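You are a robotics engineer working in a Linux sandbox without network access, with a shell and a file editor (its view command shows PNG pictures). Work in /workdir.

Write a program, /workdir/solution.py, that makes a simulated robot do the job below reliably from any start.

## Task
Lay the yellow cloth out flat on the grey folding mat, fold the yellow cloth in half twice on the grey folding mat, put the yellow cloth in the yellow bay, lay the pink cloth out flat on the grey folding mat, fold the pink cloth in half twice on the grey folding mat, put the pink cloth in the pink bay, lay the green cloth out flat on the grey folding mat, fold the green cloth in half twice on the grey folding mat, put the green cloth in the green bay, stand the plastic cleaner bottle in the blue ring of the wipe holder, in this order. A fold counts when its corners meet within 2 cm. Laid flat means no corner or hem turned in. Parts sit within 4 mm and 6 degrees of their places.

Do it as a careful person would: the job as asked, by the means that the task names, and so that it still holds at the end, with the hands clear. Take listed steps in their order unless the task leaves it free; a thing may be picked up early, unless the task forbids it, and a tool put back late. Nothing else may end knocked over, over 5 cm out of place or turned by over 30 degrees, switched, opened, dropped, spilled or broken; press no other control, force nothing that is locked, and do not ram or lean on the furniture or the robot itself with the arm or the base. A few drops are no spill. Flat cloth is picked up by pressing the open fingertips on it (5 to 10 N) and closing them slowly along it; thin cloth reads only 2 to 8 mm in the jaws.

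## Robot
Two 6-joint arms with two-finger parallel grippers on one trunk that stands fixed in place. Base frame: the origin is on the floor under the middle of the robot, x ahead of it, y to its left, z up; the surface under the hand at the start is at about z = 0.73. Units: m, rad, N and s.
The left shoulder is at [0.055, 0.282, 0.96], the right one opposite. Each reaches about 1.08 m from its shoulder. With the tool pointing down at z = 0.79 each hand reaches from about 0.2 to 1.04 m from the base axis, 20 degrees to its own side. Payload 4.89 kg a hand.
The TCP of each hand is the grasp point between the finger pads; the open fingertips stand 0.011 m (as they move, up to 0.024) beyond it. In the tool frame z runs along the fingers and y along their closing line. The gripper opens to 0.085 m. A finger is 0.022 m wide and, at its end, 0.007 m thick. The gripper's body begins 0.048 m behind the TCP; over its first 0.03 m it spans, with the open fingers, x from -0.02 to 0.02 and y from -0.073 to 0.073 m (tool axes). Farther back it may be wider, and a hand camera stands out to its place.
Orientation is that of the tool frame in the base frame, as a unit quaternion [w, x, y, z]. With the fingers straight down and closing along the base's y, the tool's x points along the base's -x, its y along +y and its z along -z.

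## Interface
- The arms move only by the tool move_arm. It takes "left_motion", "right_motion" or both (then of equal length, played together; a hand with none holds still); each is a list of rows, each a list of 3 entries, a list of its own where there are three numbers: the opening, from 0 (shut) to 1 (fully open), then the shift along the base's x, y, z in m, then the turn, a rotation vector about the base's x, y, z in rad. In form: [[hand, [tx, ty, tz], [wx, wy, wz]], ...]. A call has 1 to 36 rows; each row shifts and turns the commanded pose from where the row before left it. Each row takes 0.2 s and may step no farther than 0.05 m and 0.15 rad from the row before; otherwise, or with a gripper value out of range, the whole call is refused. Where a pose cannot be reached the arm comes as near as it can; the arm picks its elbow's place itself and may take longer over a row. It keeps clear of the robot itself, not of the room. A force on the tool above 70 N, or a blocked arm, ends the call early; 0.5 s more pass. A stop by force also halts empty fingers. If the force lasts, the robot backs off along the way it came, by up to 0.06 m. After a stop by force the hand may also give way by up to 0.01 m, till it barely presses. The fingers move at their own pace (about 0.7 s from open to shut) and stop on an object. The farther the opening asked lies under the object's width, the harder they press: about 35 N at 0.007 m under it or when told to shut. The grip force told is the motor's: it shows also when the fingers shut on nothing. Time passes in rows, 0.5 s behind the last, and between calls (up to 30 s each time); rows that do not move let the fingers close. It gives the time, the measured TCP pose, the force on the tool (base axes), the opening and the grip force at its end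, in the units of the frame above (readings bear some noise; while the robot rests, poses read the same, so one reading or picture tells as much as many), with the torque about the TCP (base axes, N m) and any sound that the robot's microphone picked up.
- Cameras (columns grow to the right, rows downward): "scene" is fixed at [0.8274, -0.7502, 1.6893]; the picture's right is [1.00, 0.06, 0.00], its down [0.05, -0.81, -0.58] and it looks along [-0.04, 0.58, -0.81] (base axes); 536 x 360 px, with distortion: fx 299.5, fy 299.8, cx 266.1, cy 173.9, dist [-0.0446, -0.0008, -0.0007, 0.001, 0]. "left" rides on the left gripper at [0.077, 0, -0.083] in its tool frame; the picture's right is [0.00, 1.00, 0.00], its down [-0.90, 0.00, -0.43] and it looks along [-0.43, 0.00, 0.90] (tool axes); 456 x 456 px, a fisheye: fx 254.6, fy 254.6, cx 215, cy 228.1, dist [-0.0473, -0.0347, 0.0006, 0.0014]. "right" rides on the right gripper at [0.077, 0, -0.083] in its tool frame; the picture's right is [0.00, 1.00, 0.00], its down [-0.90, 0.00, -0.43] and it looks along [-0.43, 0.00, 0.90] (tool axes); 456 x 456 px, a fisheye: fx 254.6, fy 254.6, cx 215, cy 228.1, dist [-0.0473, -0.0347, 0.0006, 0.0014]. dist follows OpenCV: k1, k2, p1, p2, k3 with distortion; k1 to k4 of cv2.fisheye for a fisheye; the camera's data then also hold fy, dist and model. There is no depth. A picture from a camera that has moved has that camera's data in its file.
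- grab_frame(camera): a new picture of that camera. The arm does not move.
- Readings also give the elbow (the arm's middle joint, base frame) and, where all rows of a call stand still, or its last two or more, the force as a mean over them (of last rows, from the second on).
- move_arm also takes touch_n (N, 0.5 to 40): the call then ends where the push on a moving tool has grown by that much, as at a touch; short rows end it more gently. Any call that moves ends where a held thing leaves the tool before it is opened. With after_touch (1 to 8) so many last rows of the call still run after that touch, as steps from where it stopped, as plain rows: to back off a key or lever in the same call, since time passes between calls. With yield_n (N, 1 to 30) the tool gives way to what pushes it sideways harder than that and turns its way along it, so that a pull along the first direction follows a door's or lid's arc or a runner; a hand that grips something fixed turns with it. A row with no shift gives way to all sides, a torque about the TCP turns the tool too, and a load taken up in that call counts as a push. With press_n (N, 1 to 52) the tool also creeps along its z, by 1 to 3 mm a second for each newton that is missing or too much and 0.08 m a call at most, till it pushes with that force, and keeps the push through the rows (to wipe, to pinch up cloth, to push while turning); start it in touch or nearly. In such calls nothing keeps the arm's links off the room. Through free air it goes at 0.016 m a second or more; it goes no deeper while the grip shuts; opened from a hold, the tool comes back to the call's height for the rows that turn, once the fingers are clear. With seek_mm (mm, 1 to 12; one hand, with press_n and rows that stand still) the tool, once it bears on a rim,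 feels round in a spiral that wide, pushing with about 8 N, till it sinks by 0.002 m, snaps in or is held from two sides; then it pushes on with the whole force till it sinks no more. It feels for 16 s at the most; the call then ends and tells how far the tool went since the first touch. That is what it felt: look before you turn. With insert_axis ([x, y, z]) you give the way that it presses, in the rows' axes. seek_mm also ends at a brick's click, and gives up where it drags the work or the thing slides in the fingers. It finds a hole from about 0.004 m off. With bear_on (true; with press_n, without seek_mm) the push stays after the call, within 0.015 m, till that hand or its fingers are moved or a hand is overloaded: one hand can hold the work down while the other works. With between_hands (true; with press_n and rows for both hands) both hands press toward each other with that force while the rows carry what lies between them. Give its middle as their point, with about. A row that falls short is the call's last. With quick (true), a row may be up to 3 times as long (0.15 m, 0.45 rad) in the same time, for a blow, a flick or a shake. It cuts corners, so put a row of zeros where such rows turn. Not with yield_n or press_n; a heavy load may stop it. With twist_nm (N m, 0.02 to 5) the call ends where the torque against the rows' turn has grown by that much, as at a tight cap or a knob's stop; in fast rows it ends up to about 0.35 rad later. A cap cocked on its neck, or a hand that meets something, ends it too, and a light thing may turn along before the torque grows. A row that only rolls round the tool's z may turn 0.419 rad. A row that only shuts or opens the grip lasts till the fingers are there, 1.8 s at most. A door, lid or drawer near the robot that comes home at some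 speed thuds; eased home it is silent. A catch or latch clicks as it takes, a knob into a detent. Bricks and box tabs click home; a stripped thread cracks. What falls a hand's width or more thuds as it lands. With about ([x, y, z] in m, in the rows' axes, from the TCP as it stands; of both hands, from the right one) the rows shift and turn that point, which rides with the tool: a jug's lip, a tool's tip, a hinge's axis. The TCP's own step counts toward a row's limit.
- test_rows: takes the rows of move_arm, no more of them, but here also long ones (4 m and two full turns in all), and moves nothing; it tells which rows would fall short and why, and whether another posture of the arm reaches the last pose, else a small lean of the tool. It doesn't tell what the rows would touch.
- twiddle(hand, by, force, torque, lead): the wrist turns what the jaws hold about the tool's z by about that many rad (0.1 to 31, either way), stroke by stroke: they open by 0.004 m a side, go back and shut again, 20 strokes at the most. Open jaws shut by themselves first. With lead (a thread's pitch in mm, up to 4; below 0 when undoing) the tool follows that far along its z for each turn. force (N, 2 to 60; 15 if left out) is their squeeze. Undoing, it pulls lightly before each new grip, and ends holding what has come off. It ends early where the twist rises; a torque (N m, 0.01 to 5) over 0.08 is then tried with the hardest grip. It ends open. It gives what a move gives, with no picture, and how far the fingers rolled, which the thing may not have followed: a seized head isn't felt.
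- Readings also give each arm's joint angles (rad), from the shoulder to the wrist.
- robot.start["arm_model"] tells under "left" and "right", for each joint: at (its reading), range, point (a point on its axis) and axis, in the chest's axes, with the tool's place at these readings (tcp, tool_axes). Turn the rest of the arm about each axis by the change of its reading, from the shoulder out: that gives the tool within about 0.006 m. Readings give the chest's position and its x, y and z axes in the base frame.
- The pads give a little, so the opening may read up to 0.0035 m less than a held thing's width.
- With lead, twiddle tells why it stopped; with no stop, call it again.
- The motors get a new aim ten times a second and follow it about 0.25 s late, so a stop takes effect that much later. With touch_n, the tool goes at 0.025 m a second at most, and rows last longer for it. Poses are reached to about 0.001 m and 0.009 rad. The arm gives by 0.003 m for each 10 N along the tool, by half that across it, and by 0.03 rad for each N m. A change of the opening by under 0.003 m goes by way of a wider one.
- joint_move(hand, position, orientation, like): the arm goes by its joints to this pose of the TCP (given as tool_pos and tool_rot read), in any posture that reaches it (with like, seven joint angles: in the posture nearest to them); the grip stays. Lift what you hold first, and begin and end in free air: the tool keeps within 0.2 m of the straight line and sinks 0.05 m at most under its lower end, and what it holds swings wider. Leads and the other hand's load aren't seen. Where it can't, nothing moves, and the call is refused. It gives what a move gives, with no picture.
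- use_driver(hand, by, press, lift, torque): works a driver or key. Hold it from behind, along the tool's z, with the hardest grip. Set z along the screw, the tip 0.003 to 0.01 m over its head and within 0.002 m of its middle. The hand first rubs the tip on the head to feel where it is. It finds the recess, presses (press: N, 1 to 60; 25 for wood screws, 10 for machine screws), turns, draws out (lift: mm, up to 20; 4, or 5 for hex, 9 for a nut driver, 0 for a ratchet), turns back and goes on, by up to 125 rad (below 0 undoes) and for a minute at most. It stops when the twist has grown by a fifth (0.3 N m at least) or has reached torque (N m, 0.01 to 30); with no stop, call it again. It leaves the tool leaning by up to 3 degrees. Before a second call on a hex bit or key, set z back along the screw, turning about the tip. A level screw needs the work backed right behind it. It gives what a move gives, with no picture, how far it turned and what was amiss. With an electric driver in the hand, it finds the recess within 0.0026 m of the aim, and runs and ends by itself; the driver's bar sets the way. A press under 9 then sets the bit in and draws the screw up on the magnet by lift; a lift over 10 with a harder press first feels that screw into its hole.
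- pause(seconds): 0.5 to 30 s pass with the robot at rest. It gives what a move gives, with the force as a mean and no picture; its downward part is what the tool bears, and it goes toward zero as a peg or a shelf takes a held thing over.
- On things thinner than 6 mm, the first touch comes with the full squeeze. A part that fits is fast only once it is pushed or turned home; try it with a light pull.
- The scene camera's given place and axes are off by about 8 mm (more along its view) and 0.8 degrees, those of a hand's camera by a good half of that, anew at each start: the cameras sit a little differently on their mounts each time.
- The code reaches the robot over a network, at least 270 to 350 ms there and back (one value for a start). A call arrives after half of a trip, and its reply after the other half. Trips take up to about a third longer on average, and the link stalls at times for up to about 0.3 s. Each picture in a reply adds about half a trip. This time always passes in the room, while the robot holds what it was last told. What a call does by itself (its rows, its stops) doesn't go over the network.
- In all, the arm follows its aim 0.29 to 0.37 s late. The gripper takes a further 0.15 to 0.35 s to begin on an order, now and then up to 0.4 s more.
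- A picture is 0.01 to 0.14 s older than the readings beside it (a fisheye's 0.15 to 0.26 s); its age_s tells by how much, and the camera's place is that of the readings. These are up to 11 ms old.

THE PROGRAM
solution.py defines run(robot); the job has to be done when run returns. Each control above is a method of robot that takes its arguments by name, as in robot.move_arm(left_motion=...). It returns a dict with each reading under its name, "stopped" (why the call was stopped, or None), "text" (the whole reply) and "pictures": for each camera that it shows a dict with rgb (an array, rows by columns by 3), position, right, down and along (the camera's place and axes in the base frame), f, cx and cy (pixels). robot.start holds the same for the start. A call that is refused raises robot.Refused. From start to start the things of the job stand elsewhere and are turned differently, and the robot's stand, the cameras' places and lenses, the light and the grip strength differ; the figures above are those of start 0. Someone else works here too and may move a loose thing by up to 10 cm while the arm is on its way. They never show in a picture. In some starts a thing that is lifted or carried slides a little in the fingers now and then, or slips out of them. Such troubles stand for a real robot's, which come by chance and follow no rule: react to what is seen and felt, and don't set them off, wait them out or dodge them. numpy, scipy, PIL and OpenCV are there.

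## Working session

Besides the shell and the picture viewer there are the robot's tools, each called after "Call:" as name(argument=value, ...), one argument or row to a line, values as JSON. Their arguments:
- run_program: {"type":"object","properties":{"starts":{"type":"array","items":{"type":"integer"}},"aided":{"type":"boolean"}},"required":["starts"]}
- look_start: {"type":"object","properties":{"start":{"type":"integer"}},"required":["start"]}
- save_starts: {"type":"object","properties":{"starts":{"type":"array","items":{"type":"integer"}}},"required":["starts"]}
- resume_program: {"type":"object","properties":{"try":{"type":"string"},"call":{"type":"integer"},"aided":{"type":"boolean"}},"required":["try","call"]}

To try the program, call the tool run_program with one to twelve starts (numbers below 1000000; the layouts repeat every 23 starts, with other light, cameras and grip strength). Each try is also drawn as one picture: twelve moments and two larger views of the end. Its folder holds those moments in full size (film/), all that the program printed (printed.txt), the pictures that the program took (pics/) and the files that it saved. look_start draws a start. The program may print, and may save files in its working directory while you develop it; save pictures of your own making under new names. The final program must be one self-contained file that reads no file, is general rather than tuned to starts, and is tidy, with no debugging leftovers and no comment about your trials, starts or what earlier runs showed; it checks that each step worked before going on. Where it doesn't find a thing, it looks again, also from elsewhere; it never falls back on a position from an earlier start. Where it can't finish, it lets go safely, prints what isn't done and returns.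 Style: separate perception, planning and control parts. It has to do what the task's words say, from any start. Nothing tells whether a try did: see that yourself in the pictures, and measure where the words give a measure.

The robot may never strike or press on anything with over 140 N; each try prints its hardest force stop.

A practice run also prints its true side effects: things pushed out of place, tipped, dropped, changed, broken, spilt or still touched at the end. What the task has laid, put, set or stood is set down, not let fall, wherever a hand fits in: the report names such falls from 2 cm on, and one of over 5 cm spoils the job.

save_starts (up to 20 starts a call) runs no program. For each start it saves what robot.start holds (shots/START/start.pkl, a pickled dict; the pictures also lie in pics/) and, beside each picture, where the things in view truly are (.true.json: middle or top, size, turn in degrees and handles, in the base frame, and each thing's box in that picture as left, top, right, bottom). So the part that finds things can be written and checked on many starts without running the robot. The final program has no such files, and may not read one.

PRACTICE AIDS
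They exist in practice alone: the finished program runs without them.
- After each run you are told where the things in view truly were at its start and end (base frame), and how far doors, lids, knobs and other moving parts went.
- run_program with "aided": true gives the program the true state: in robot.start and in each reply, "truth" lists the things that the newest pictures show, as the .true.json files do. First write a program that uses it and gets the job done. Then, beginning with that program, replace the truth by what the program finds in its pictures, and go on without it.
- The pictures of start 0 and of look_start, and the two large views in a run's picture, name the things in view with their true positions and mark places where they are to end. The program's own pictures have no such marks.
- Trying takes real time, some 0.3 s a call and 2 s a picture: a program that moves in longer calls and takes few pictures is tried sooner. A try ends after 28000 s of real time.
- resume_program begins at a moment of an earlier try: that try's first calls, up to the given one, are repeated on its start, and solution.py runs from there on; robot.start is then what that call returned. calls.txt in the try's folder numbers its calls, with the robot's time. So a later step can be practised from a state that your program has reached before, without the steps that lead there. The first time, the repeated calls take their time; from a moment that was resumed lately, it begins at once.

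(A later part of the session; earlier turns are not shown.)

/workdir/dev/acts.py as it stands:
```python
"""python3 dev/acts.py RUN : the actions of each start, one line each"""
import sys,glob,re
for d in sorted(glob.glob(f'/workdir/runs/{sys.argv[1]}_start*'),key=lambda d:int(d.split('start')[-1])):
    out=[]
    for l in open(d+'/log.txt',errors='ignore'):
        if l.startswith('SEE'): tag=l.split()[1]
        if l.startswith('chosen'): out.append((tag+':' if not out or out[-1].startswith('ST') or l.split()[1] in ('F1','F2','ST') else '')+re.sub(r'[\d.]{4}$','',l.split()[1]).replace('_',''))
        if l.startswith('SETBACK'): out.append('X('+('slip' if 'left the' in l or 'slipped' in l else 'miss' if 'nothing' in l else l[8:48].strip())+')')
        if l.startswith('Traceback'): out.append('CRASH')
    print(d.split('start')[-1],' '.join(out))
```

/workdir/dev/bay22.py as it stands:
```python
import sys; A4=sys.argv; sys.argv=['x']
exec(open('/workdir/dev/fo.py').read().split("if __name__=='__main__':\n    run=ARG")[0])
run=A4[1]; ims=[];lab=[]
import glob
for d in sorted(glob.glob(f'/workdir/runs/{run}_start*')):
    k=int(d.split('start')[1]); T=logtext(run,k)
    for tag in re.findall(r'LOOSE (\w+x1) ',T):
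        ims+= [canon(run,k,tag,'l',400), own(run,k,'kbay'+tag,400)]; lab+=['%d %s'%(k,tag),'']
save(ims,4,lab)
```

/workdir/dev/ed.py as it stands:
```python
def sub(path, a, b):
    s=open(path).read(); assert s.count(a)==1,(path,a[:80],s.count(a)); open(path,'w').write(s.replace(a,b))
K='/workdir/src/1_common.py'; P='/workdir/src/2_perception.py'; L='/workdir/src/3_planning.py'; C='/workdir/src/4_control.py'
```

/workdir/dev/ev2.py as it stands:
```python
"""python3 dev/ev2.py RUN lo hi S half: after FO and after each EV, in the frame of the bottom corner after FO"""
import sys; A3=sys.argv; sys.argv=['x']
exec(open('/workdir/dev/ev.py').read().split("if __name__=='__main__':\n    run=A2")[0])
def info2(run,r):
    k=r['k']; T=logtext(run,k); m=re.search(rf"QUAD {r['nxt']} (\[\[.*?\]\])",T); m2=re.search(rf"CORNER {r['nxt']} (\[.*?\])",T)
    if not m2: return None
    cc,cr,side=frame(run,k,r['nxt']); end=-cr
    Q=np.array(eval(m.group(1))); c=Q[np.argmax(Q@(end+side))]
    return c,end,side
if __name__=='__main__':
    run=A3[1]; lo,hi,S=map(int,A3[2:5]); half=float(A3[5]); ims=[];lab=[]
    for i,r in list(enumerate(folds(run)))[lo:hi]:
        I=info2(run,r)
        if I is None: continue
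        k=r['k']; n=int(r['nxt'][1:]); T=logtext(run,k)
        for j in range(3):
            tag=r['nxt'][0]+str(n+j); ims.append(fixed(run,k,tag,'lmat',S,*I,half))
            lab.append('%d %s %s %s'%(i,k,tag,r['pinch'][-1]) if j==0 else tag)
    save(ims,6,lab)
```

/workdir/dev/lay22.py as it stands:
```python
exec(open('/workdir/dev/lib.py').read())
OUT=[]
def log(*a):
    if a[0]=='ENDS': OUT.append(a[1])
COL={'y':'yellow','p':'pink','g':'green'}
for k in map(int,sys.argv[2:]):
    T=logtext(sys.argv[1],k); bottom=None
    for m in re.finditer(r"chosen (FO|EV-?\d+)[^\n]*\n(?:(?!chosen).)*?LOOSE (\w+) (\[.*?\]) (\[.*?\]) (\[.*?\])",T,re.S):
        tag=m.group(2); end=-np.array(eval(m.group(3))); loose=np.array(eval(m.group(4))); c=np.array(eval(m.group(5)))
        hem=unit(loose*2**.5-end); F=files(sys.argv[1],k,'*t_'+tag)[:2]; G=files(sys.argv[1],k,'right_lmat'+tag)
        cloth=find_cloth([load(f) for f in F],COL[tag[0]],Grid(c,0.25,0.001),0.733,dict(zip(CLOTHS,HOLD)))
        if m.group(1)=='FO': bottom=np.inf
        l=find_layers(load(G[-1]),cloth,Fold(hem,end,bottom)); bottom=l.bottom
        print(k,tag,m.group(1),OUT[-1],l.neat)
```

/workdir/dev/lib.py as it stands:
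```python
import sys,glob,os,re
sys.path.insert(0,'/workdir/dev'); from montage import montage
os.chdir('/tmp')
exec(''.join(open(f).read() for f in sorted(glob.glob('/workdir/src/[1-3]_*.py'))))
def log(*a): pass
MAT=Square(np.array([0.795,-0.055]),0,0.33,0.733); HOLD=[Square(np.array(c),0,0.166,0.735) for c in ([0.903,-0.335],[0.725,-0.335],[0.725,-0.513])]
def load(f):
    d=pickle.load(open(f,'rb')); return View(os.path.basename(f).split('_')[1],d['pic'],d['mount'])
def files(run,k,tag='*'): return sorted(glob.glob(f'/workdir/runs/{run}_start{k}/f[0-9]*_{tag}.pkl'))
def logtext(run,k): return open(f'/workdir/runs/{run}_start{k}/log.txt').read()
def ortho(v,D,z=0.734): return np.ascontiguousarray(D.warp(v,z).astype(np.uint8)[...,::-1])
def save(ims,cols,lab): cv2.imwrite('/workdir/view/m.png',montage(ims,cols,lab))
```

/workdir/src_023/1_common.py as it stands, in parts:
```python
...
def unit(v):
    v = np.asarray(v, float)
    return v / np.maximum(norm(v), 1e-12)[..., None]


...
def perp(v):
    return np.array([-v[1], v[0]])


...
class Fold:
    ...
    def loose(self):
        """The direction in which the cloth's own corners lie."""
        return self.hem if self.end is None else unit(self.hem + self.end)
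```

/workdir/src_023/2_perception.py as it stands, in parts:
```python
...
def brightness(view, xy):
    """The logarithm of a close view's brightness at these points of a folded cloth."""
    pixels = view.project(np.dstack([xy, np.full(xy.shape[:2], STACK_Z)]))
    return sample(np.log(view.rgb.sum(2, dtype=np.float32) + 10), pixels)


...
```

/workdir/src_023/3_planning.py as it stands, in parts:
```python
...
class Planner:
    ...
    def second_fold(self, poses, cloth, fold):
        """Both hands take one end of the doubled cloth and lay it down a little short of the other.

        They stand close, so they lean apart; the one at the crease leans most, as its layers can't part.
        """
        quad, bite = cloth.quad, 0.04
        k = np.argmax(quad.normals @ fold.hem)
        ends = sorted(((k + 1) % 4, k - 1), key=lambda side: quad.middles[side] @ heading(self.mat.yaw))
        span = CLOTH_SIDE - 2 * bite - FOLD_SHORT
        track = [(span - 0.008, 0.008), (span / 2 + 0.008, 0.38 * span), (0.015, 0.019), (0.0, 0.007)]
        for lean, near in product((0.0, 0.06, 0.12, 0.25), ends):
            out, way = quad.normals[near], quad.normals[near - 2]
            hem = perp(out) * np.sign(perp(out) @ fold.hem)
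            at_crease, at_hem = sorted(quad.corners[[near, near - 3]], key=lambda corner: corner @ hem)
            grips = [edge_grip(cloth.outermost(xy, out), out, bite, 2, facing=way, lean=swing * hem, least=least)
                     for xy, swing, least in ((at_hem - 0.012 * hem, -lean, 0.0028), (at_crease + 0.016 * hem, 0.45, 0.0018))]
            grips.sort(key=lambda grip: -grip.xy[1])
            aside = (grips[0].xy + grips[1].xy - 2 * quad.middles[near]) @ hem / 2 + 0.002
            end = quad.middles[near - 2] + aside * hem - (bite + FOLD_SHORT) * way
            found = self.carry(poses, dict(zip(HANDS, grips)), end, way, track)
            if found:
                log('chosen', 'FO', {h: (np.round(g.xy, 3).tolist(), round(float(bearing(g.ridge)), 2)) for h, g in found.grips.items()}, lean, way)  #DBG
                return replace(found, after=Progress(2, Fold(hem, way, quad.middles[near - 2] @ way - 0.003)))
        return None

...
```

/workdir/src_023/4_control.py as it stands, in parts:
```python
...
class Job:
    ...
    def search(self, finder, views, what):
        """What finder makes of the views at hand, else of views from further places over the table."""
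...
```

```bash
cd /workdir; python3 dev/acts.py 023; for d in runs/023*; do echo == $d; cat $d/log.txt | grep -E 'chosen (FO|EV|ST)|ENDS|INBAY|STOWED|SETBACK' | sed -E 's/\{.*//; s/bottom.*//' | cut -c1-130 | tr '\n' ' '; echo; done; grep -B6 -A6 -i "70 N\|above" runs/023_start148/log.txt | cut -c1-260 | head -40
```

```text
143 g0:T T P2 K S K P2 P2V P2 P1 X(the fingers did not get hold of the clot) P1 P2V TOW g13:F1 FO EV11 EV21 g17:ST T K P1 P2V TOW RUB15 y24:F1 FO y26:ST
144 g0:T T S T P1 K S P2D TOW g9:F1 FO EV6 g12:ST S P2V TOW y16:F1 FO y18:ST T T
145 g0:T T K P2 P2D TOW g6:F1 FO EV6 EV18 g10:ST X(slip) g11:ST X(the fingers did not get hold of the clot) T T T S S P2V TOW g19:F1 FO EV3 EV11 g23:ST
146 g0:T T K P2 P2D TOW RUB14 P2V TOW g9:F1 FO EV6 g12:ST T T S T P1 P2D TOW P2V TOW y22:F1 FO EV9 y25:ST
147 g0:T T T T S P2 P2D TOW g8:F1 FO EV6 g11:ST T S X(slip) K P1 P2D TOW RUB13 y19:F1 FO EV6 EV14 y23:ST X(the fingers did not get hold of the clot) y24:ST
148 y0:T S X(stopped in row 4 (right hand): the force) T S S P1 P2V TOW y8:F1 FO T S P1 RUB36 P2D TOW RUB18 P2V TOW RUB11 y20:F1 FO EV6 EV22 T
149 g0:T T T S X(the fingers did not get hold of the clot) T P1 RUB36 P2V TOW g9:F1 FO EV6 EV14 EV-10 g14:ST T T S P2 P2V TOW y21:F1 FO EV6 EV16 EV-20 EV-6 T
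150 p0:T S S P2D TOW p5:F1 FO EV9 p8:ST T T T K P2D X(slip) S P2 P1 P1 S P1 K P2V TOW RUB14
151 y0:T S T K S P1 P1 P2D TOW P2V TOW y11:F1 FO EV6 EV22 T T K P2V TOW RUB33 P2V TOW y23:F1 FO EV8 EV12 y27:ST
152 p0:T S S P1 P1 P2D TOW p7:F1 FO EV11 p10:ST T T S P1 K P2V TOW g18:F1 FO EV6 g21:ST
153 p0:T T P1 K K K P2V TOW P1 p9:F1 FO T S T P1 P1 K P2V TOW RUB9 p20:F1 FO EV6 p23:ST
154 g0:T T T S P1 P2D TOW g7:F1 FO EV6 EV8 g11:ST T K S S P2V TOW y18:F1 FO EV6 y21:ST
== runs/023_start143
SETBACK the fingers did not get hold of the cloth chosen FO  ENDS [0.0, -32.9, -4.9]  chosen EV11  ENDS [0.0, -21.4, -0.4]  chosen EV21  ENDS [8.7, 4.8, 24.9]  chosen ST  STOWED 0.9496 0.0 INBAY True True chosen FO  ENDS [0.0, -3.0, -3.0]  chosen ST  STOWED 0.9088 0.0 INBAY True True 
== runs/023_start144
chosen FO  ENDS [0.0, -31.0, 18.1]  chosen EV6  ENDS [1.1, -5.0, 17.5]  chosen ST  STOWED 0.9584 0.0 INBAY True True chosen FO  ENDS [0.0, 0.0, 15.4]  chosen ST  STOWED 0.9369 0.0 INBAY True True 
== runs/023_start145
chosen FO  ENDS [0.0, -38.0, 23.6]  chosen EV6  ENDS [1.2, -18.0, 25.4]  chosen EV18  ENDS [8.0, 8.0, 26.9]  chosen ST  SETBACK the cloth slipped out ENDS [0.0, -2.0, 36.5]  chosen ST  SETBACK the fingers did not get hold of the cloth chosen FO  ENDS [5.1, -33.0, 5.2]  chosen EV3  ENDS [6.6, -11.0, 19.0]  chosen EV11  ENDS [4.8, -2.0, 23.2]  chosen ST  STOWED 0.9014 0.0 INBAY True True 
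== runs/023_start146
chosen FO  ENDS [0.0, -27.0, 4.6]  chosen EV6  ENDS [0.4, -2.0, 4.5]  chosen ST  STOWED 0.9273 0.0 INBAY True True chosen FO  ENDS [0.0, -27.7, -2.7]  chosen EV9  ENDS [0.1, 0.1, 13.4]  chosen ST  STOWED 0.9006 0.0 INBAY True True 
== runs/023_start147
chosen FO  ENDS [0.0, -39.0, 16.9]  chosen EV6  ENDS [5.6, 5.6, 18.6]  chosen ST  STOWED 0.9499 0.0 INBAY True True SETBACK stopped in row 1 (left hand): the held thing left the tool; the commanded pose is now the measured one chosen FO  ENDS [0.0, -33.5, 2.6]  chosen EV6  ENDS [3.0, -14.0, 3.8]  chosen EV14  ENDS [6.4, -2.0, 16.0]  chosen ST  SETBACK the fingers did not get hold of the cloth ENDS [0.0, -6.0, 12.7]  chosen ST  STOWED 0.9078 0.0 INBAY True True 
== runs/023_start148
SETBACK stopped in row 4 (right hand): the force on the tool passed its limit at 70 N (the readings are from after the stop); the  chosen FO  ENDS [0.0, -1.8, -1.8]  chosen FO  ENDS [0.0, -37.0, 10.0]  chosen EV6  ENDS [0.7, -40.0, 11.6]  chosen EV22  ENDS [15.5, -25.0, 33.8]  
== runs/023_start149
SETBACK the fingers did not get hold of the cloth chosen FO  ENDS [0.0, -40.0, 9.2]  chosen EV6  ENDS [0.0, -14.0, 11.4]  chosen EV14  ENDS [13.4, 10.5, 23.2]  chosen EV-10  ENDS [12.2, 9.0, 23.4]  chosen ST  STOWED 0.8992 0.0 INBAY True True chosen FO  ENDS [0.0, -39.0, 9.5]  chosen EV6  ENDS [0.1, -16.0, 11.3]  chosen EV16  ENDS [21.8, 21.8, 37.7]  chosen EV-20  ENDS [15.5, 5.5, 32.0]  chosen EV-6  ENDS [14.1, 4.0, 31.9]  
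== runs/023_start150
chosen FO  ENDS [0.0, -9.0, -6.0]  chosen EV9  ENDS [0.0, 0.0, 1.4]  chosen ST  STOWED 0.9183 0.0 INBAY True True SETBACK stopped in row 8 (right hand): the held thing left the tool; the commanded pose is now the measured one 
== runs/023_start151
chosen FO  ENDS [0.0, -31.0, 3.1]  chosen EV6  ENDS [1.5, -40.0, 20.4]  chosen EV22  ENDS [21.3, 0.5, 40.8]  chosen FO  ENDS [0.0, -38.1, -2.1]  chosen EV8  ENDS [3.3, -11.8, -0.8]  chosen EV12  ENDS [11.7, 10.0, 23.4]  chosen ST  STOWED 0.9438 0.0 INBAY True True 
== runs/023_start152
chosen FO  ENDS [0.0, -38.4, -5.4]  chosen EV11  ENDS [5.2, -3.7, -2.7]  chosen ST  STOWED 0.9167 0.0 INBAY True True chosen FO  ENDS [0.0, -34.0, 3.4]  chosen EV6  ENDS [1.7, 1.7, 12.2]  chosen ST  STOWED 0.9084 0.0 INBAY True True 
== runs/023_start153
chosen FO  chosen FO  ENDS [0.0, -24.5, 16.6]  chosen EV6  ENDS [0.0, 0.0, 17.3]  chosen ST  STOWED 0.9087 0.0 INBAY True True 
== runs/023_start154
chosen FO  ENDS [0.0, -35.0, 0.6]  chosen EV6  ENDS [0.0, -8.0, 5.1]  chosen EV8  ENDS [0.2, -3.0, 8.9]  chosen ST  STOWED 0.8708 0.0 INBAY True True chosen FO  ENDS [0.0, -39.0, 2.6]  chosen EV6  ENDS [0.0, -6.5, 2.1]  chosen ST  STOWED 0.9177 0.0 INBAY True True 
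t 56.6 real 175 rows 2 {} []
     left [0.7281, -0.0344, 0.7586] err [0.0, 0.3, -0.3] yaw -0.43 lean 0.00 F [0.3, -2.0, 3.2] gap 0.0023 30.0
     right [0.9075, -0.1443, 0.7569] err [0.0, 0.0, -0.4] yaw 0.52 lean 0.00 F [-2.9, 0.2, 3.7] gap 0.0 23.5
PINCH {'left': 0.0023, 'right': 0.0}
t 58.7 real 185 rows 6 {} []
     right [0.9176, -0.1388, 0.7569] err [1.2, 0.3, -1.4] yaw 0.52 lean 0.00 F [0.0, 0.5, -0.4] gap 0.0423 0.2
t 61.4 real 198 rows 4 {'press_n': 9.0} ['stops so far: 1, the hardest at 70 N', 'stopped in row 4 (right hand): the force on the tool passed its limit at 70 N (the readings are from after the stop); the commanded pose is now the me']
     right [0.9172, -0.138, 0.7571] err [0.8, 1.1, -1.2] yaw 0.52 lean 0.00 F [-2.0, -1.4, 2.4] gap 0.0001 22.7
SETBACK stopped in row 4 (right hand): the force on the tool passed its limit at 70 N (the readings are from after the stop); the commanded pose is now the measured one
t 64.5 real 206 rows 7 {} ['stops so far: 1, the hardest at 70 N']
     left [0.7282, -0.0342, 0.9022] err [0.1, 0.5, -0.8] yaw -0.43 lean 0.00 F [-0.1, 0.3, -1.0] gap 0.0304 0.1
     right [0.9162, -0.1381, 0.9034] err [0.4, 0.1, 0.4] yaw 0.52 lean 0.06 F [-0.9, -1.5, 0.7] gap 0.0299 0.1
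t 66.9 real 208 rows 7 {} ['stops so far: 1, the hardest at 70 N']
     left [0.8052, 0.0566, 0.9749] err [0.2, 0.9, -1.1] yaw 0.00 lean 0.00 F [-0.6, 0.2, -0.2] gap 0.0853 0.0
     right [0.8046, -0.1644, 0.9757] err [-0.4, -0.1, -0.3] yaw 0.00 lean 0.00 F [-0.3, -0.6, 0.2] gap 0.0853 0.0
look 14 left y2
look 15 right y2
SEE y2 area 0.0217 centre [0.8188, -0.1143] sides [0.2329, 0.1133, 0.2689, 0.096] gaps [0.005, 0.0097, 0.0327, 0.0081] stray 0.0224 skew 0.6515 yaw 0.6527
QUAD y2 [[0.6965, -0.0261], [0.838, -0.2111], [0.951, -0.2175], [0.7896, -0.0024]]
FOLDS None
MODE {}
options [('T', 0.04), ('S', 0.03), ('S', 0.1), ('T', 0.03), ('P0_', 0.02), ('S', 0.02)]
chosen T0.04 {'left': ([0.762, -0.118], -2.48)}
t 71.6 real 219 rows 14 {} ['stops so far: 1, the hardest at 70 N']
     left [0.761, -0.1185, 0.7598] err [-0.5, -0.7, 1.5] yaw 0.66 lean 0.00 F [-0.4, -0.1, 2.1] gap 0.038 0.2
     right [0.6, -0.4583, 1.0114] err [0.0, 1.7, 0.4] yaw 0.00 lean 0.00 F [-0.2, 0.8, 0.4] gap 0.0853 0.1
t 75.0 real 236 rows 4 {'press_n': 9.0} ['stops so far: 1, the hardest at 70 N']
     left [0.7628, -0.1178, 0.7599] err [1.3, 0.0, 1.6] yaw 0.66 lean 0.00 F [-0.3, 0.6, 8.9] gap 0.0028 29.5
t 76.3 real 243 rows 2 {} ['stops so far: 1, the hardest at 70 N']
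     left [0.7628, -0.1176, 0.7601] err [0.0, 0.2, -0.3] yaw 0.66 lean 0.00 F [0.7, 0.9, 4.4] gap 0.0028 30.0
PINCH {'left': 0.0028}
t 79.3 real 260 rows 9 {} ['stops so far: 1, the hardest at 70 N']
     left [0.6367, -0.2184, 1.0953] err [-0.5, -0.1, -2.5] yaw 0.92 lean 0.15 F [-0.1, -0.2, -0.1] gap 0.0028 29.3
BUNDLED []
t 82.6 real 278 rows 12 {} ['stops so far: 1, the hardest at 70 N']
     left [0.8622, 0.0738, 0.7657] err [-1.5, -0.4, -1.3] yaw 0.92 lean 0.00 F [-1.8, -1.6, 1.8] gap 0.0028 29.6
t 89.8 real 308 rows 7 {'press_n': 5.0} ['stops so far: 1, the hardest at 70 N']
     left [0.8542, 0.0634, 0.7621] err [-1.0, 0.4, -2.7] yaw 0.92 lean 0.00 F [-0.4, 0.0, 0.4] gap 0.0416 0.0
t 93.5 real 318 rows 14 {} ['stops so far: 1, the hardest at 70 N']
     left [0.804, 0.0553, 0.9762] err [-1.0, -0.4, 0.2] yaw 0.00 lean 0.00 F [-0.6, -0.9, 0.2] gap 0.0846 0.1
```

```bash
cd /workdir; python3 dev/ev2.py 023 0 14 220 0.09; cp view/m.png view/m1.png;  python3 dev/ev2.py 023 14 30 220 0.09; cp view/m.png view/m2.png; sed -i 's/,400)/,300)/g; s/save(ims,4/save(ims,6/' dev/bay22.py; python3 dev/bay22.py 023
```

```text
(no output)
```

View /workdir/view/m1.png

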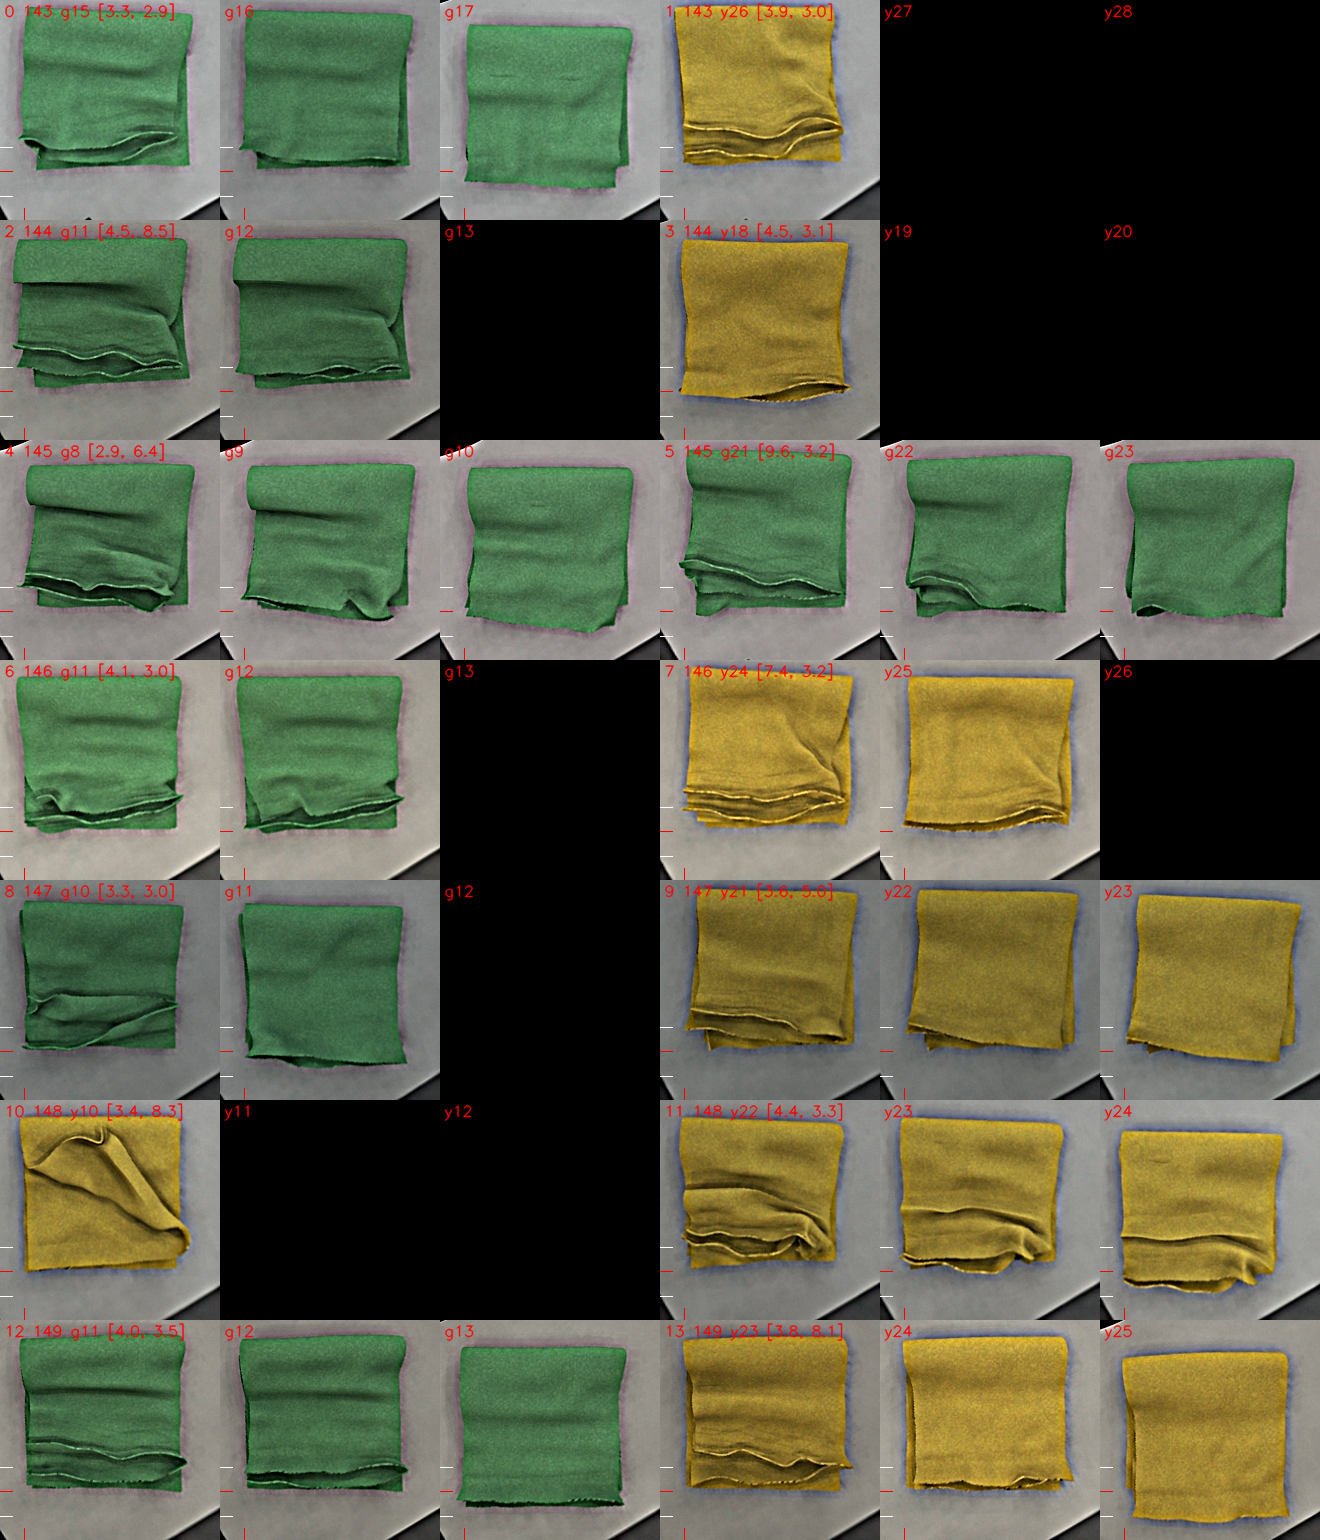

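View /workdir/view/m2.png

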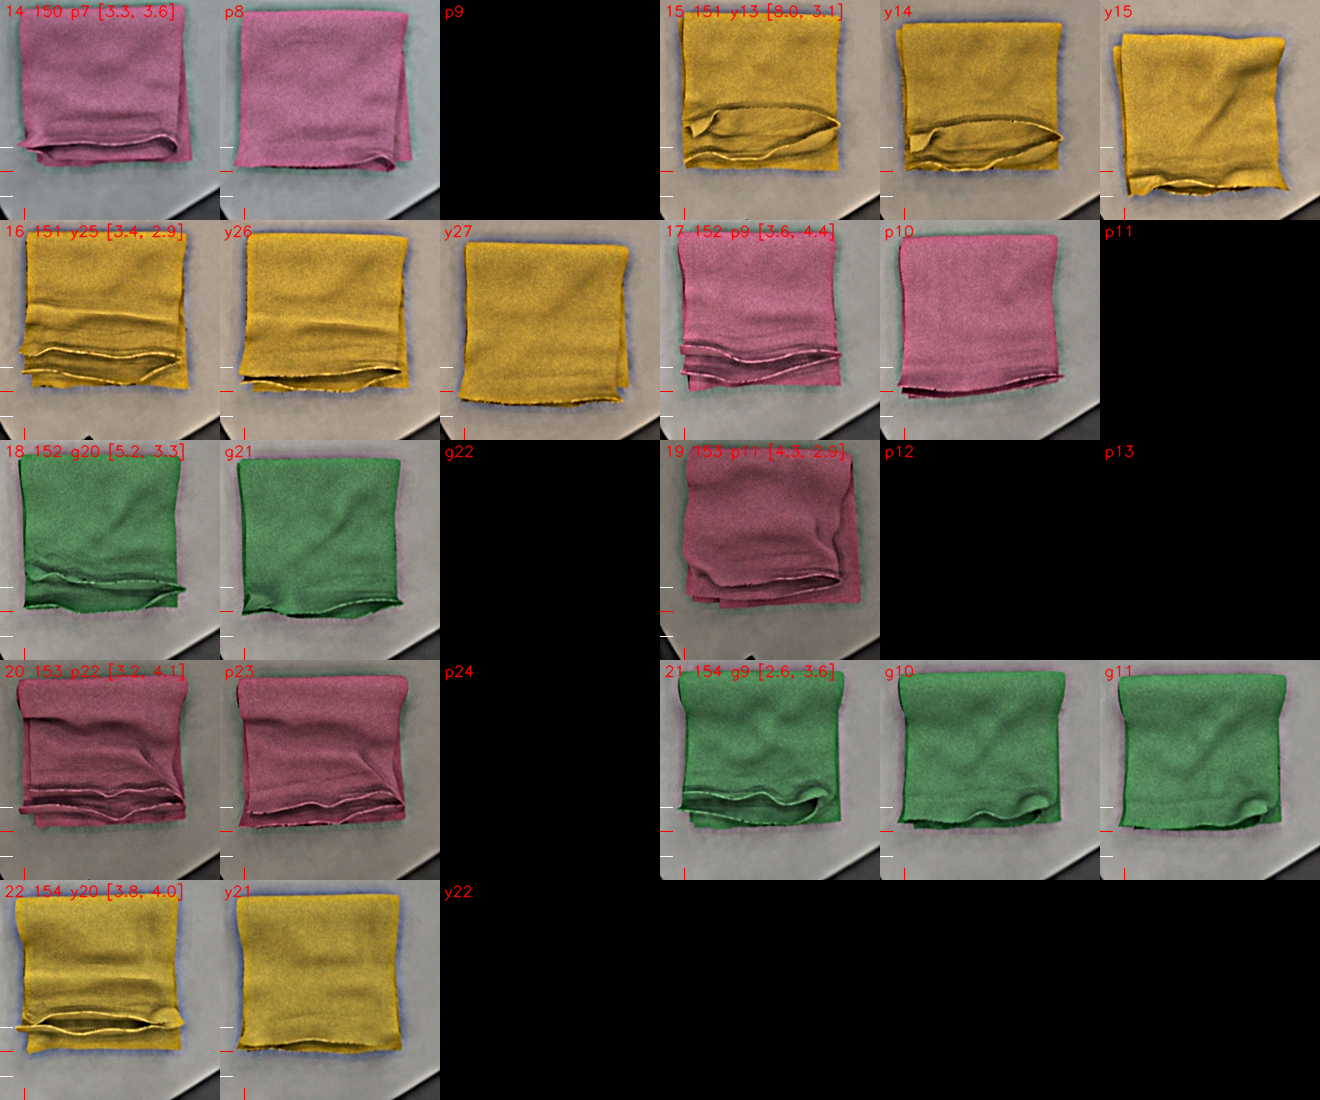

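View /workdir/view/m.png

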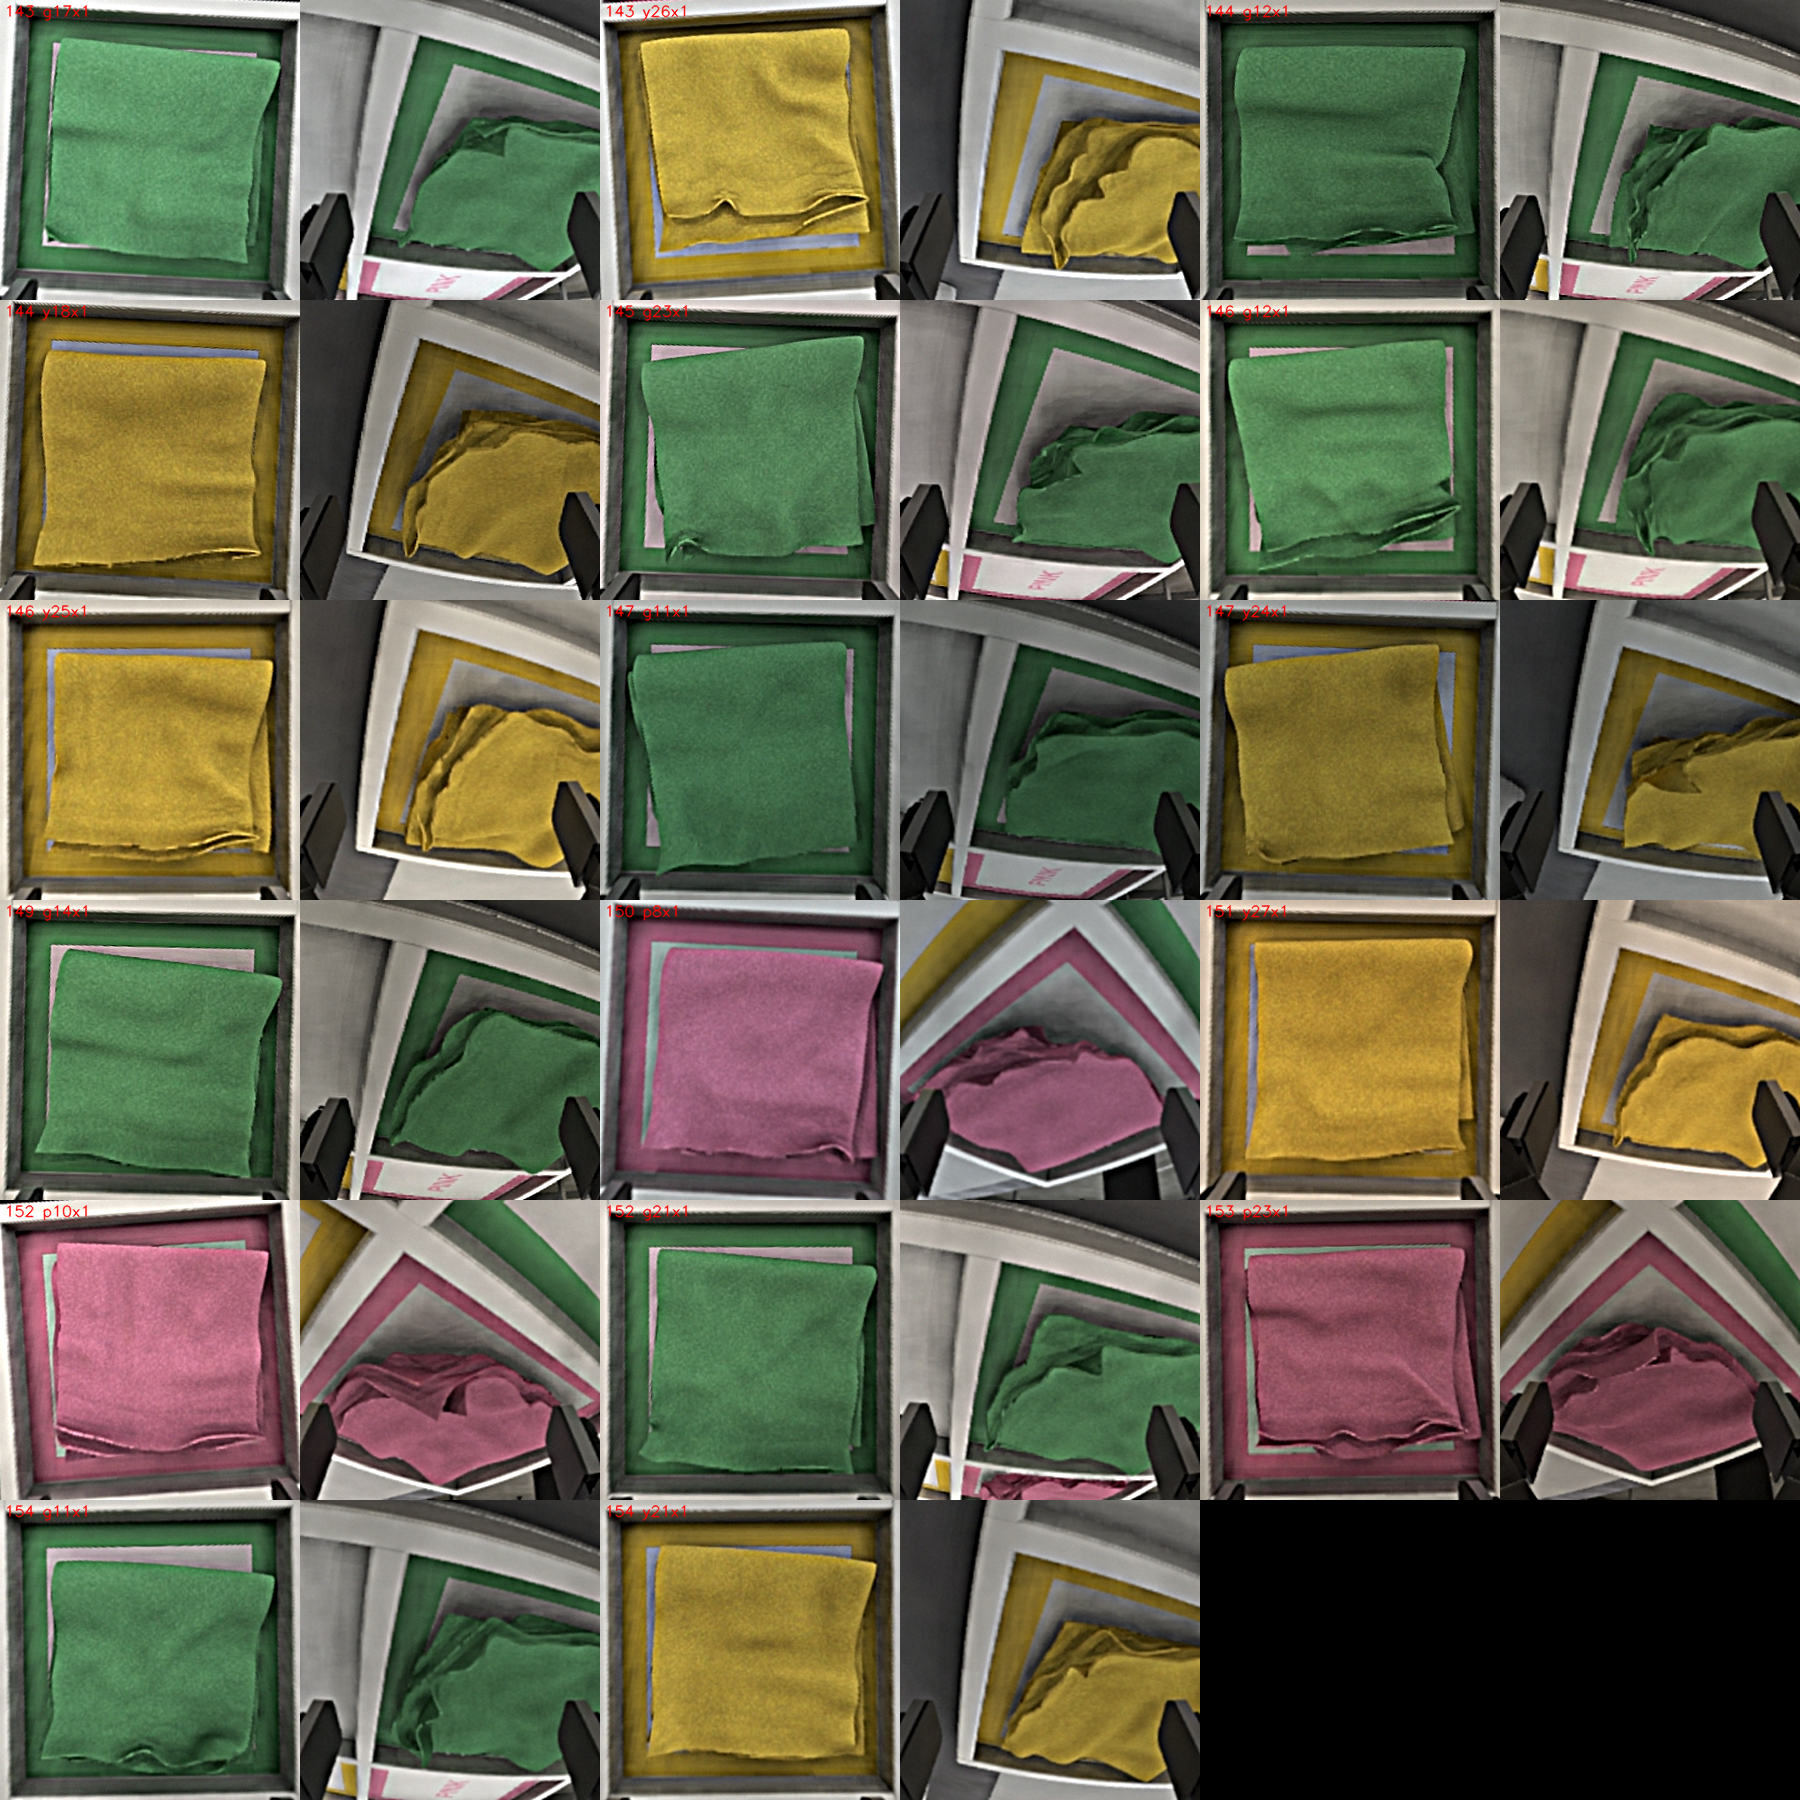

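```bash
cd /workdir; cat > dev/lay23.py <<'E'
exec(open('/workdir/dev/lib.py').read())
COL={'y':'yellow','p':'pink','g':'green'}
for k in map(int,sys.argv[2:]):
    T=logtext(sys.argv[1],k)
    for m in re.finditer(r"chosen (FO|EV-?\d+)[^\n]*\n(?:(?!chosen).)*?LOOSE (\w+) (\[.*?\]) (\[.*?\]) (\[.*?\])(?:(?!chosen).)*?ENDS (\[.*?\]) bottom ([\d.]+)",T,re.S):
        tag=m.group(2); end=-np.array(eval(m.group(3))); loose=np.array(eval(m.group(4))); c=np.array(eval(m.group(5))); bottom=float(m.group(7)); E=eval(m.group(6))
        hemd=unit(loose*2**.5-end); G=files(sys.argv[1],k,'right_lmat'+tag); view=load(G[-1])
        hem=np.array(eval(re.search(rf"CORNER {tag} (\[.*?\])",T).group(1)))@hemd; outermost=bottom+E[0]/1000; taut=min(bottom+E[2]/1000,outermost)
        reach = np.arange(min(taut, bottom) - 0.05, outermost, 0.001)
        level = brightness(view, (hem - np.arange(0.008, 0.035, 0.001))[:, None, None] * hemd + reach[:, None] * end)
        g=np.abs(np.gradient(cv2.GaussianBlur(level, (0, 0), 0.8, sigmaY=2.5), axis=1))
        f=lambda t:int(round(1000*(np.median(np.where(g>t, reach + 0.008, outermost).min(1))-bottom)))
        print(k,tag,m.group(1),E,'bright %d'%np.exp(np.median(level)),'noise %.4f'%np.median(g[:,:15]),[f(t) for t in (0.045,0.038,0.032,0.027,0.022)])
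E
python3 dev/lay23.py 023 143 144 145 146 147 148 149 150 151 152 153 154
```

```text
143 g15 FO [0.0, -32.9, -4.9] bright 296 noise 0.0153 [-40, -41, -41, -41, -42]
143 g16 EV11 [0.0, -21.4, -0.4] bright 284 noise 0.0046 [-13, -13, -13, -13, -14]
143 g17 EV21 [8.7, 4.8, 24.9] bright 330 noise 0.0023 [9, 9, 9, 9, -13]
143 y26 FO [0.0, -3.0, -3.0] bright 490 noise 0.0009 [0, 0, 0, 0, 0]
144 g11 FO [0.0, -31.0, 18.1] bright 226 noise 0.0154 [-32, -32, -32, -32, -33]
144 g12 EV6 [1.1, -5.0, 17.5] bright 240 noise 0.0052 [-5, -5, -5, -5, -5]
144 y18 FO [0.0, 0.0, 15.4] bright 331 noise 0.0038 [0, -7, -8, -8, -9]
145 g8 FO [0.0, -38.0, 23.6] bright 273 noise 0.0173 [-32, -33, -33, -33, -36]
145 g9 EV6 [1.2, -18.0, 25.4] bright 287 noise 0.0123 [-2, -2, -21, -40, -41]
145 g10 EV18 [8.0, 8.0, 26.9] bright 305 noise 0.0044 [8, 8, 8, 8, 3]
145 g21 FO [5.1, -33.0, 5.2] bright 282 noise 0.0131 [-25, -31, -32, -32, -32]
145 g22 EV3 [6.6, -11.0, 19.0] bright 290 noise 0.0052 [-3, -4, -4, -4, -7]
145 g23 EV11 [4.8, -2.0, 23.2] bright 293 noise 0.0044 [5, 5, 5, 5, 5]
146 g11 FO [0.0, -27.0, 4.6] bright 285 noise 0.0129 [-27, -39, -40, -40, -40]
146 g12 EV6 [0.4, -2.0, 4.5] bright 285 noise 0.0104 [-2, -5, -17, -36, -37]
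146 y24 FO [0.0, -27.7, -2.7] bright 342 noise 0.0054 [-28, -28, -29, -29, -29]
146 y25 EV9 [0.1, 0.1, 13.4] bright 385 noise 0.0020 [0, 0, 0, 0, 0]
147 g10 FO [0.0, -39.0, 16.9] bright 191 noise 0.0198 [-41, -41, -41, -41, -41]
147 g11 EV6 [5.6, 5.6, 18.6] bright 233 noise 0.0039 [6, 6, 6, 6, 6]
147 y21 FO [0.0, -33.5, 2.6] bright 261 noise 0.0083 [-13, -13, -15, -16, -24]
147 y22 EV6 [3.0, -14.0, 3.8] bright 289 noise 0.0030 [-3, -3, -3, -4, -4]
147 y23 EV14 [6.4, -2.0, 16.0] bright 326 noise 0.0022 [6, 6, 6, 6, 6]
148 y10 FO [0.0, -1.8, -1.8] bright 333 noise 0.0038 [-1, -1, -1, -1, -2]
148 y22 FO [0.0, -37.0, 10.0] bright 257 noise 0.0262 [-34, -34, -37, -38, -39]
148 y23 EV6 [0.7, -40.0, 11.6] bright 318 noise 0.0214 [-39, -40, -41, -41, -42]
148 y24 EV22 [15.5, -25.0, 33.8] bright 339 noise 0.0068 [-22, -23, -23, -24, -39]
149 g11 FO [0.0, -40.0, 9.2] bright 204 noise 0.0429 [-38, -38, -38, -38, -38]
149 g12 EV6 [0.0, -14.0, 11.4] bright 244 noise 0.0045 [-11, -11, -12, -12, -12]
149 g13 EV14 [13.4, 10.5, 23.2] bright 272 noise 0.0042 [13, 13, 13, 13, 13]
149 g14 EV-10 [12.2, 9.0, 23.4] bright 256 noise 0.0049 [11, 11, 11, 11, 11]
149 y23 FO [0.0, -39.0, 9.5] bright 279 noise 0.0096 [-24, -24, -27, -35, -35]
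149 y24 EV6 [0.1, -16.0, 11.3] bright 381 noise 0.0040 [-7, -7, -7, -7, -7]
149 y25 EV16 [21.8, 21.8, 37.7] bright 358 noise 0.0045 [22, 22, 22, 22, 22]
149 y26 EV-20 [15.5, 5.5, 32.0] bright 362 noise 0.0056 [14, 14, 13, 13, 12]
149 y27 EV-6 [14.1, 4.0, 31.9] bright 317 noise 0.0047 [14, 13, 13, 12, -20]
150 p7 FO [0.0, -9.0, -6.0] bright 369 noise 0.0049 [-10, -10, -11, -11, -12]
150 p8 EV9 [0.0, 0.0, 1.4] bright 417 noise 0.0034 [0, 0, 0, 0, 0]
151 y13 FO [0.0, -31.0, 3.1] bright 341 noise 0.0042 [-27, -28, -28, -28, -29]
151 y14 EV6 [1.5, -40.0, 20.4] bright 311 noise 0.0264 [-39, -40, -40, -40, -41]
151 y15 EV22 [21.3, 0.5, 40.8] bright 382 noise 0.0029 [6, 5, 5, 2, -4]
151 y25 FO [0.0, -38.1, -2.1] bright 305 noise 0.0122 [-34, -34, -34, -35, -35]
151 y26 EV8 [3.3, -11.8, -0.8] bright 355 noise 0.0074 [-9, -9, -9, -18, -41]
151 y27 EV12 [11.7, 10.0, 23.4] bright 364 noise 0.0039 [12, 12, 12, 12, 12]
152 p9 FO [0.0, -38.4, -5.4] bright 346 noise 0.0085 [-32, -32, -33, -33, -42]
152 p10 EV11 [5.2, -3.7, -2.7] bright 386 noise 0.0029 [0, 0, 0, 0, 0]
152 g20 FO [0.0, -34.0, 3.4] bright 236 noise 0.0112 [-27, -29, -31, -31, -32]
152 g21 EV6 [1.7, 1.7, 12.2] bright 281 noise 0.0045 [2, 2, 2, 2, 2]
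Traceback (most recent call last):
  File "/workdir/dev/lay23.py", line 6, in <module>
    tag=m.group(2); end=-np.array(eval(m.group(3))); loose=np.array(eval(m.group(4))); c=np.array(eval(m.group(5))); bottom=float(m.group(7)); E=eval(m.group(6))
                                                                                                  ~~~~^^^^^^^^^^^^
  File "<string>", line 2
    CORNER p11 [0.889, -0.1684]
    ^^^^^^
SyntaxError: invalid syntax
```

```bash
cd /workdir; python3 - <<'E'
exec(open('/workdir/dev/ed.py').read())
sub(L,"hem = perp(out) * np.sign(perp(out) @ fold.hem)","hem = perp(way) * np.sign(perp(way) @ fold.hem)")
sub(L,"@ hem / 2 + 0.002","@ hem / 2 - 0.003")
s=open('/workdir/dev/lay22.py').read()
s=s.replace("hem=unit(loose*2**.5-end);","hem=perp(end)*np.sign(perp(end)@loose); eps=2*(np.arccos(loose@end)-np.pi/4);").replace("print(k,tag,m.group(1),OUT[-1],l.neat)","print(k,tag,m.group(1),OUT[-1],l.neat,'eps %.3f'%eps)")
open('/workdir/dev/lay22.py','w').write(s)
E
(python3 dev/lay22.py 023 143 144 145 146 147 148 > view/a.txt 2>&1 & python3 dev/lay22.py 023 149 150 151 152 153 154 > view/b.txt 2>&1; wait); cat view/a.txt view/b.txt
```

```text
143 g15 FO [  0.  -11.4  -5.4] True eps 0.058
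143 g16 EV11 [ 0.  -4.7 -0.7] True eps 0.058
143 g17 EV21 [ 9.4  9.4 25.2] True eps 0.058
143 y26 FO [  0.  -31.6  -2.6] True eps -0.039
144 g11 FO [  0.  -32.   18.8] False eps -0.005
144 g12 EV6 [ 1.3 -6.  18. ] True eps -0.005
144 y18 FO [ 0.   0.  15.7] True eps -0.004
145 g8 FO [  0.  -23.5  22.9] False eps 0.067
145 g9 EV6 [ 1.  -0.5 24.1] False eps 0.067
145 g10 EV18 [ 8.6  8.6 25.9] True eps 0.067
145 g21 FO [  0.  -38.4  -6.4] True eps 0.047
145 g22 EV3 [  1.1 -29.5   7.5] True eps 0.047
145 g23 EV11 [ 0.   0.  13.5] True eps 0.047
146 g11 FO [  0.  -22.    4.6] True eps -0.005
146 g12 EV6 [  0.2 -12.5   5.1] True eps -0.005
146 y24 FO [  0.  -26.7  -2.7] True eps 0.001
146 y25 EV9 [ 0.1  0.1 13.5] True eps 0.001
147 g10 FO [  0.  -40.   16.9] True eps 0.010
147 g11 EV6 [ 5.8  5.8 19. ] True eps 0.010
147 y21 FO [  0.  -28.7  -1.7] True eps 0.051
147 y22 EV6 [ 1.1 -7.2 -0.2] True eps 0.051
147 y23 EV14 [ 4.5  4.  12.2] True eps 0.051
148 y10 FO [ 0.  -1.6 -1.6] False eps 0.012
148 y22 FO [  0.  -25.    9.5] False eps 0.023
148 y23 EV6 [  0.7 -42.   11. ] False eps 0.023
148 y24 EV22 [ 15.3 -19.   33. ] False eps 0.023
149 g11 FO [  0.  -38.    9.3] False eps 0.016
149 g12 EV6 [ 0.  -9.  11.8] True eps 0.016
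149 g13 EV14 [13.6 13.6 23.3] True eps 0.016
149 g14 EV-10 [12.4 12.4 23.7] True eps 0.016
149 y23 FO [  0.  -30.   10.1] True eps 0.051
149 y24 EV6 [ 0.   0.  12.4] True eps 0.051
149 y25 EV16 [22.5 22.5 38.6] False eps 0.051
149 y26 EV-20 [16.3 16.3 32.8] True eps 0.051
149 y27 EV-6 [14.4 14.4 32.6] True eps 0.051
150 p7 FO [  0.  -12.8  -5.8] True eps -0.013
150 p8 EV9 [0.  0.  1.3] True eps -0.013
151 y13 FO [  0.  -36.    3.1] True eps 0.023
151 y14 EV6 [  1.4 -28.   20.2] True eps 0.023
151 y15 EV22 [21.3  5.  40.8] True eps 0.023
151 y25 FO [  0.  -32.5  -2.5] True eps 0.022
151 y26 EV8 [ 3.2 -5.1 -1.1] True eps 0.022
151 y27 EV12 [11.7 11.7 23. ] True eps 0.022
152 p9 FO [  0.  -35.4  -5.4] True eps 0.029
152 p10 EV11 [ 5.2 -2.4 -2.4] True eps 0.029
152 g20 FO [  0.  -30.    3.4] True eps 0.019
152 g21 EV6 [ 1.9  1.9 12.6] True eps 0.019
153 p11 FO [ 0.  -9.   0.3] False eps 0.047
153 p22 FO [  0.  -32.   17.1] False eps -0.021
153 p23 EV6 [ 0.  -7.  17.2] True eps -0.021
154 g9 FO [  0.  -28.    0.7] True eps 0.028
154 g10 EV6 [ 0.  -0.5  5.1] True eps 0.028
154 g11 EV8 [0.3 0.3 8.8] True eps 0.028
154 y20 FO [  0.  -27.5   2.9] True eps 0.021
154 y21 EV6 [0.  0.  2.2] True eps 0.021
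```

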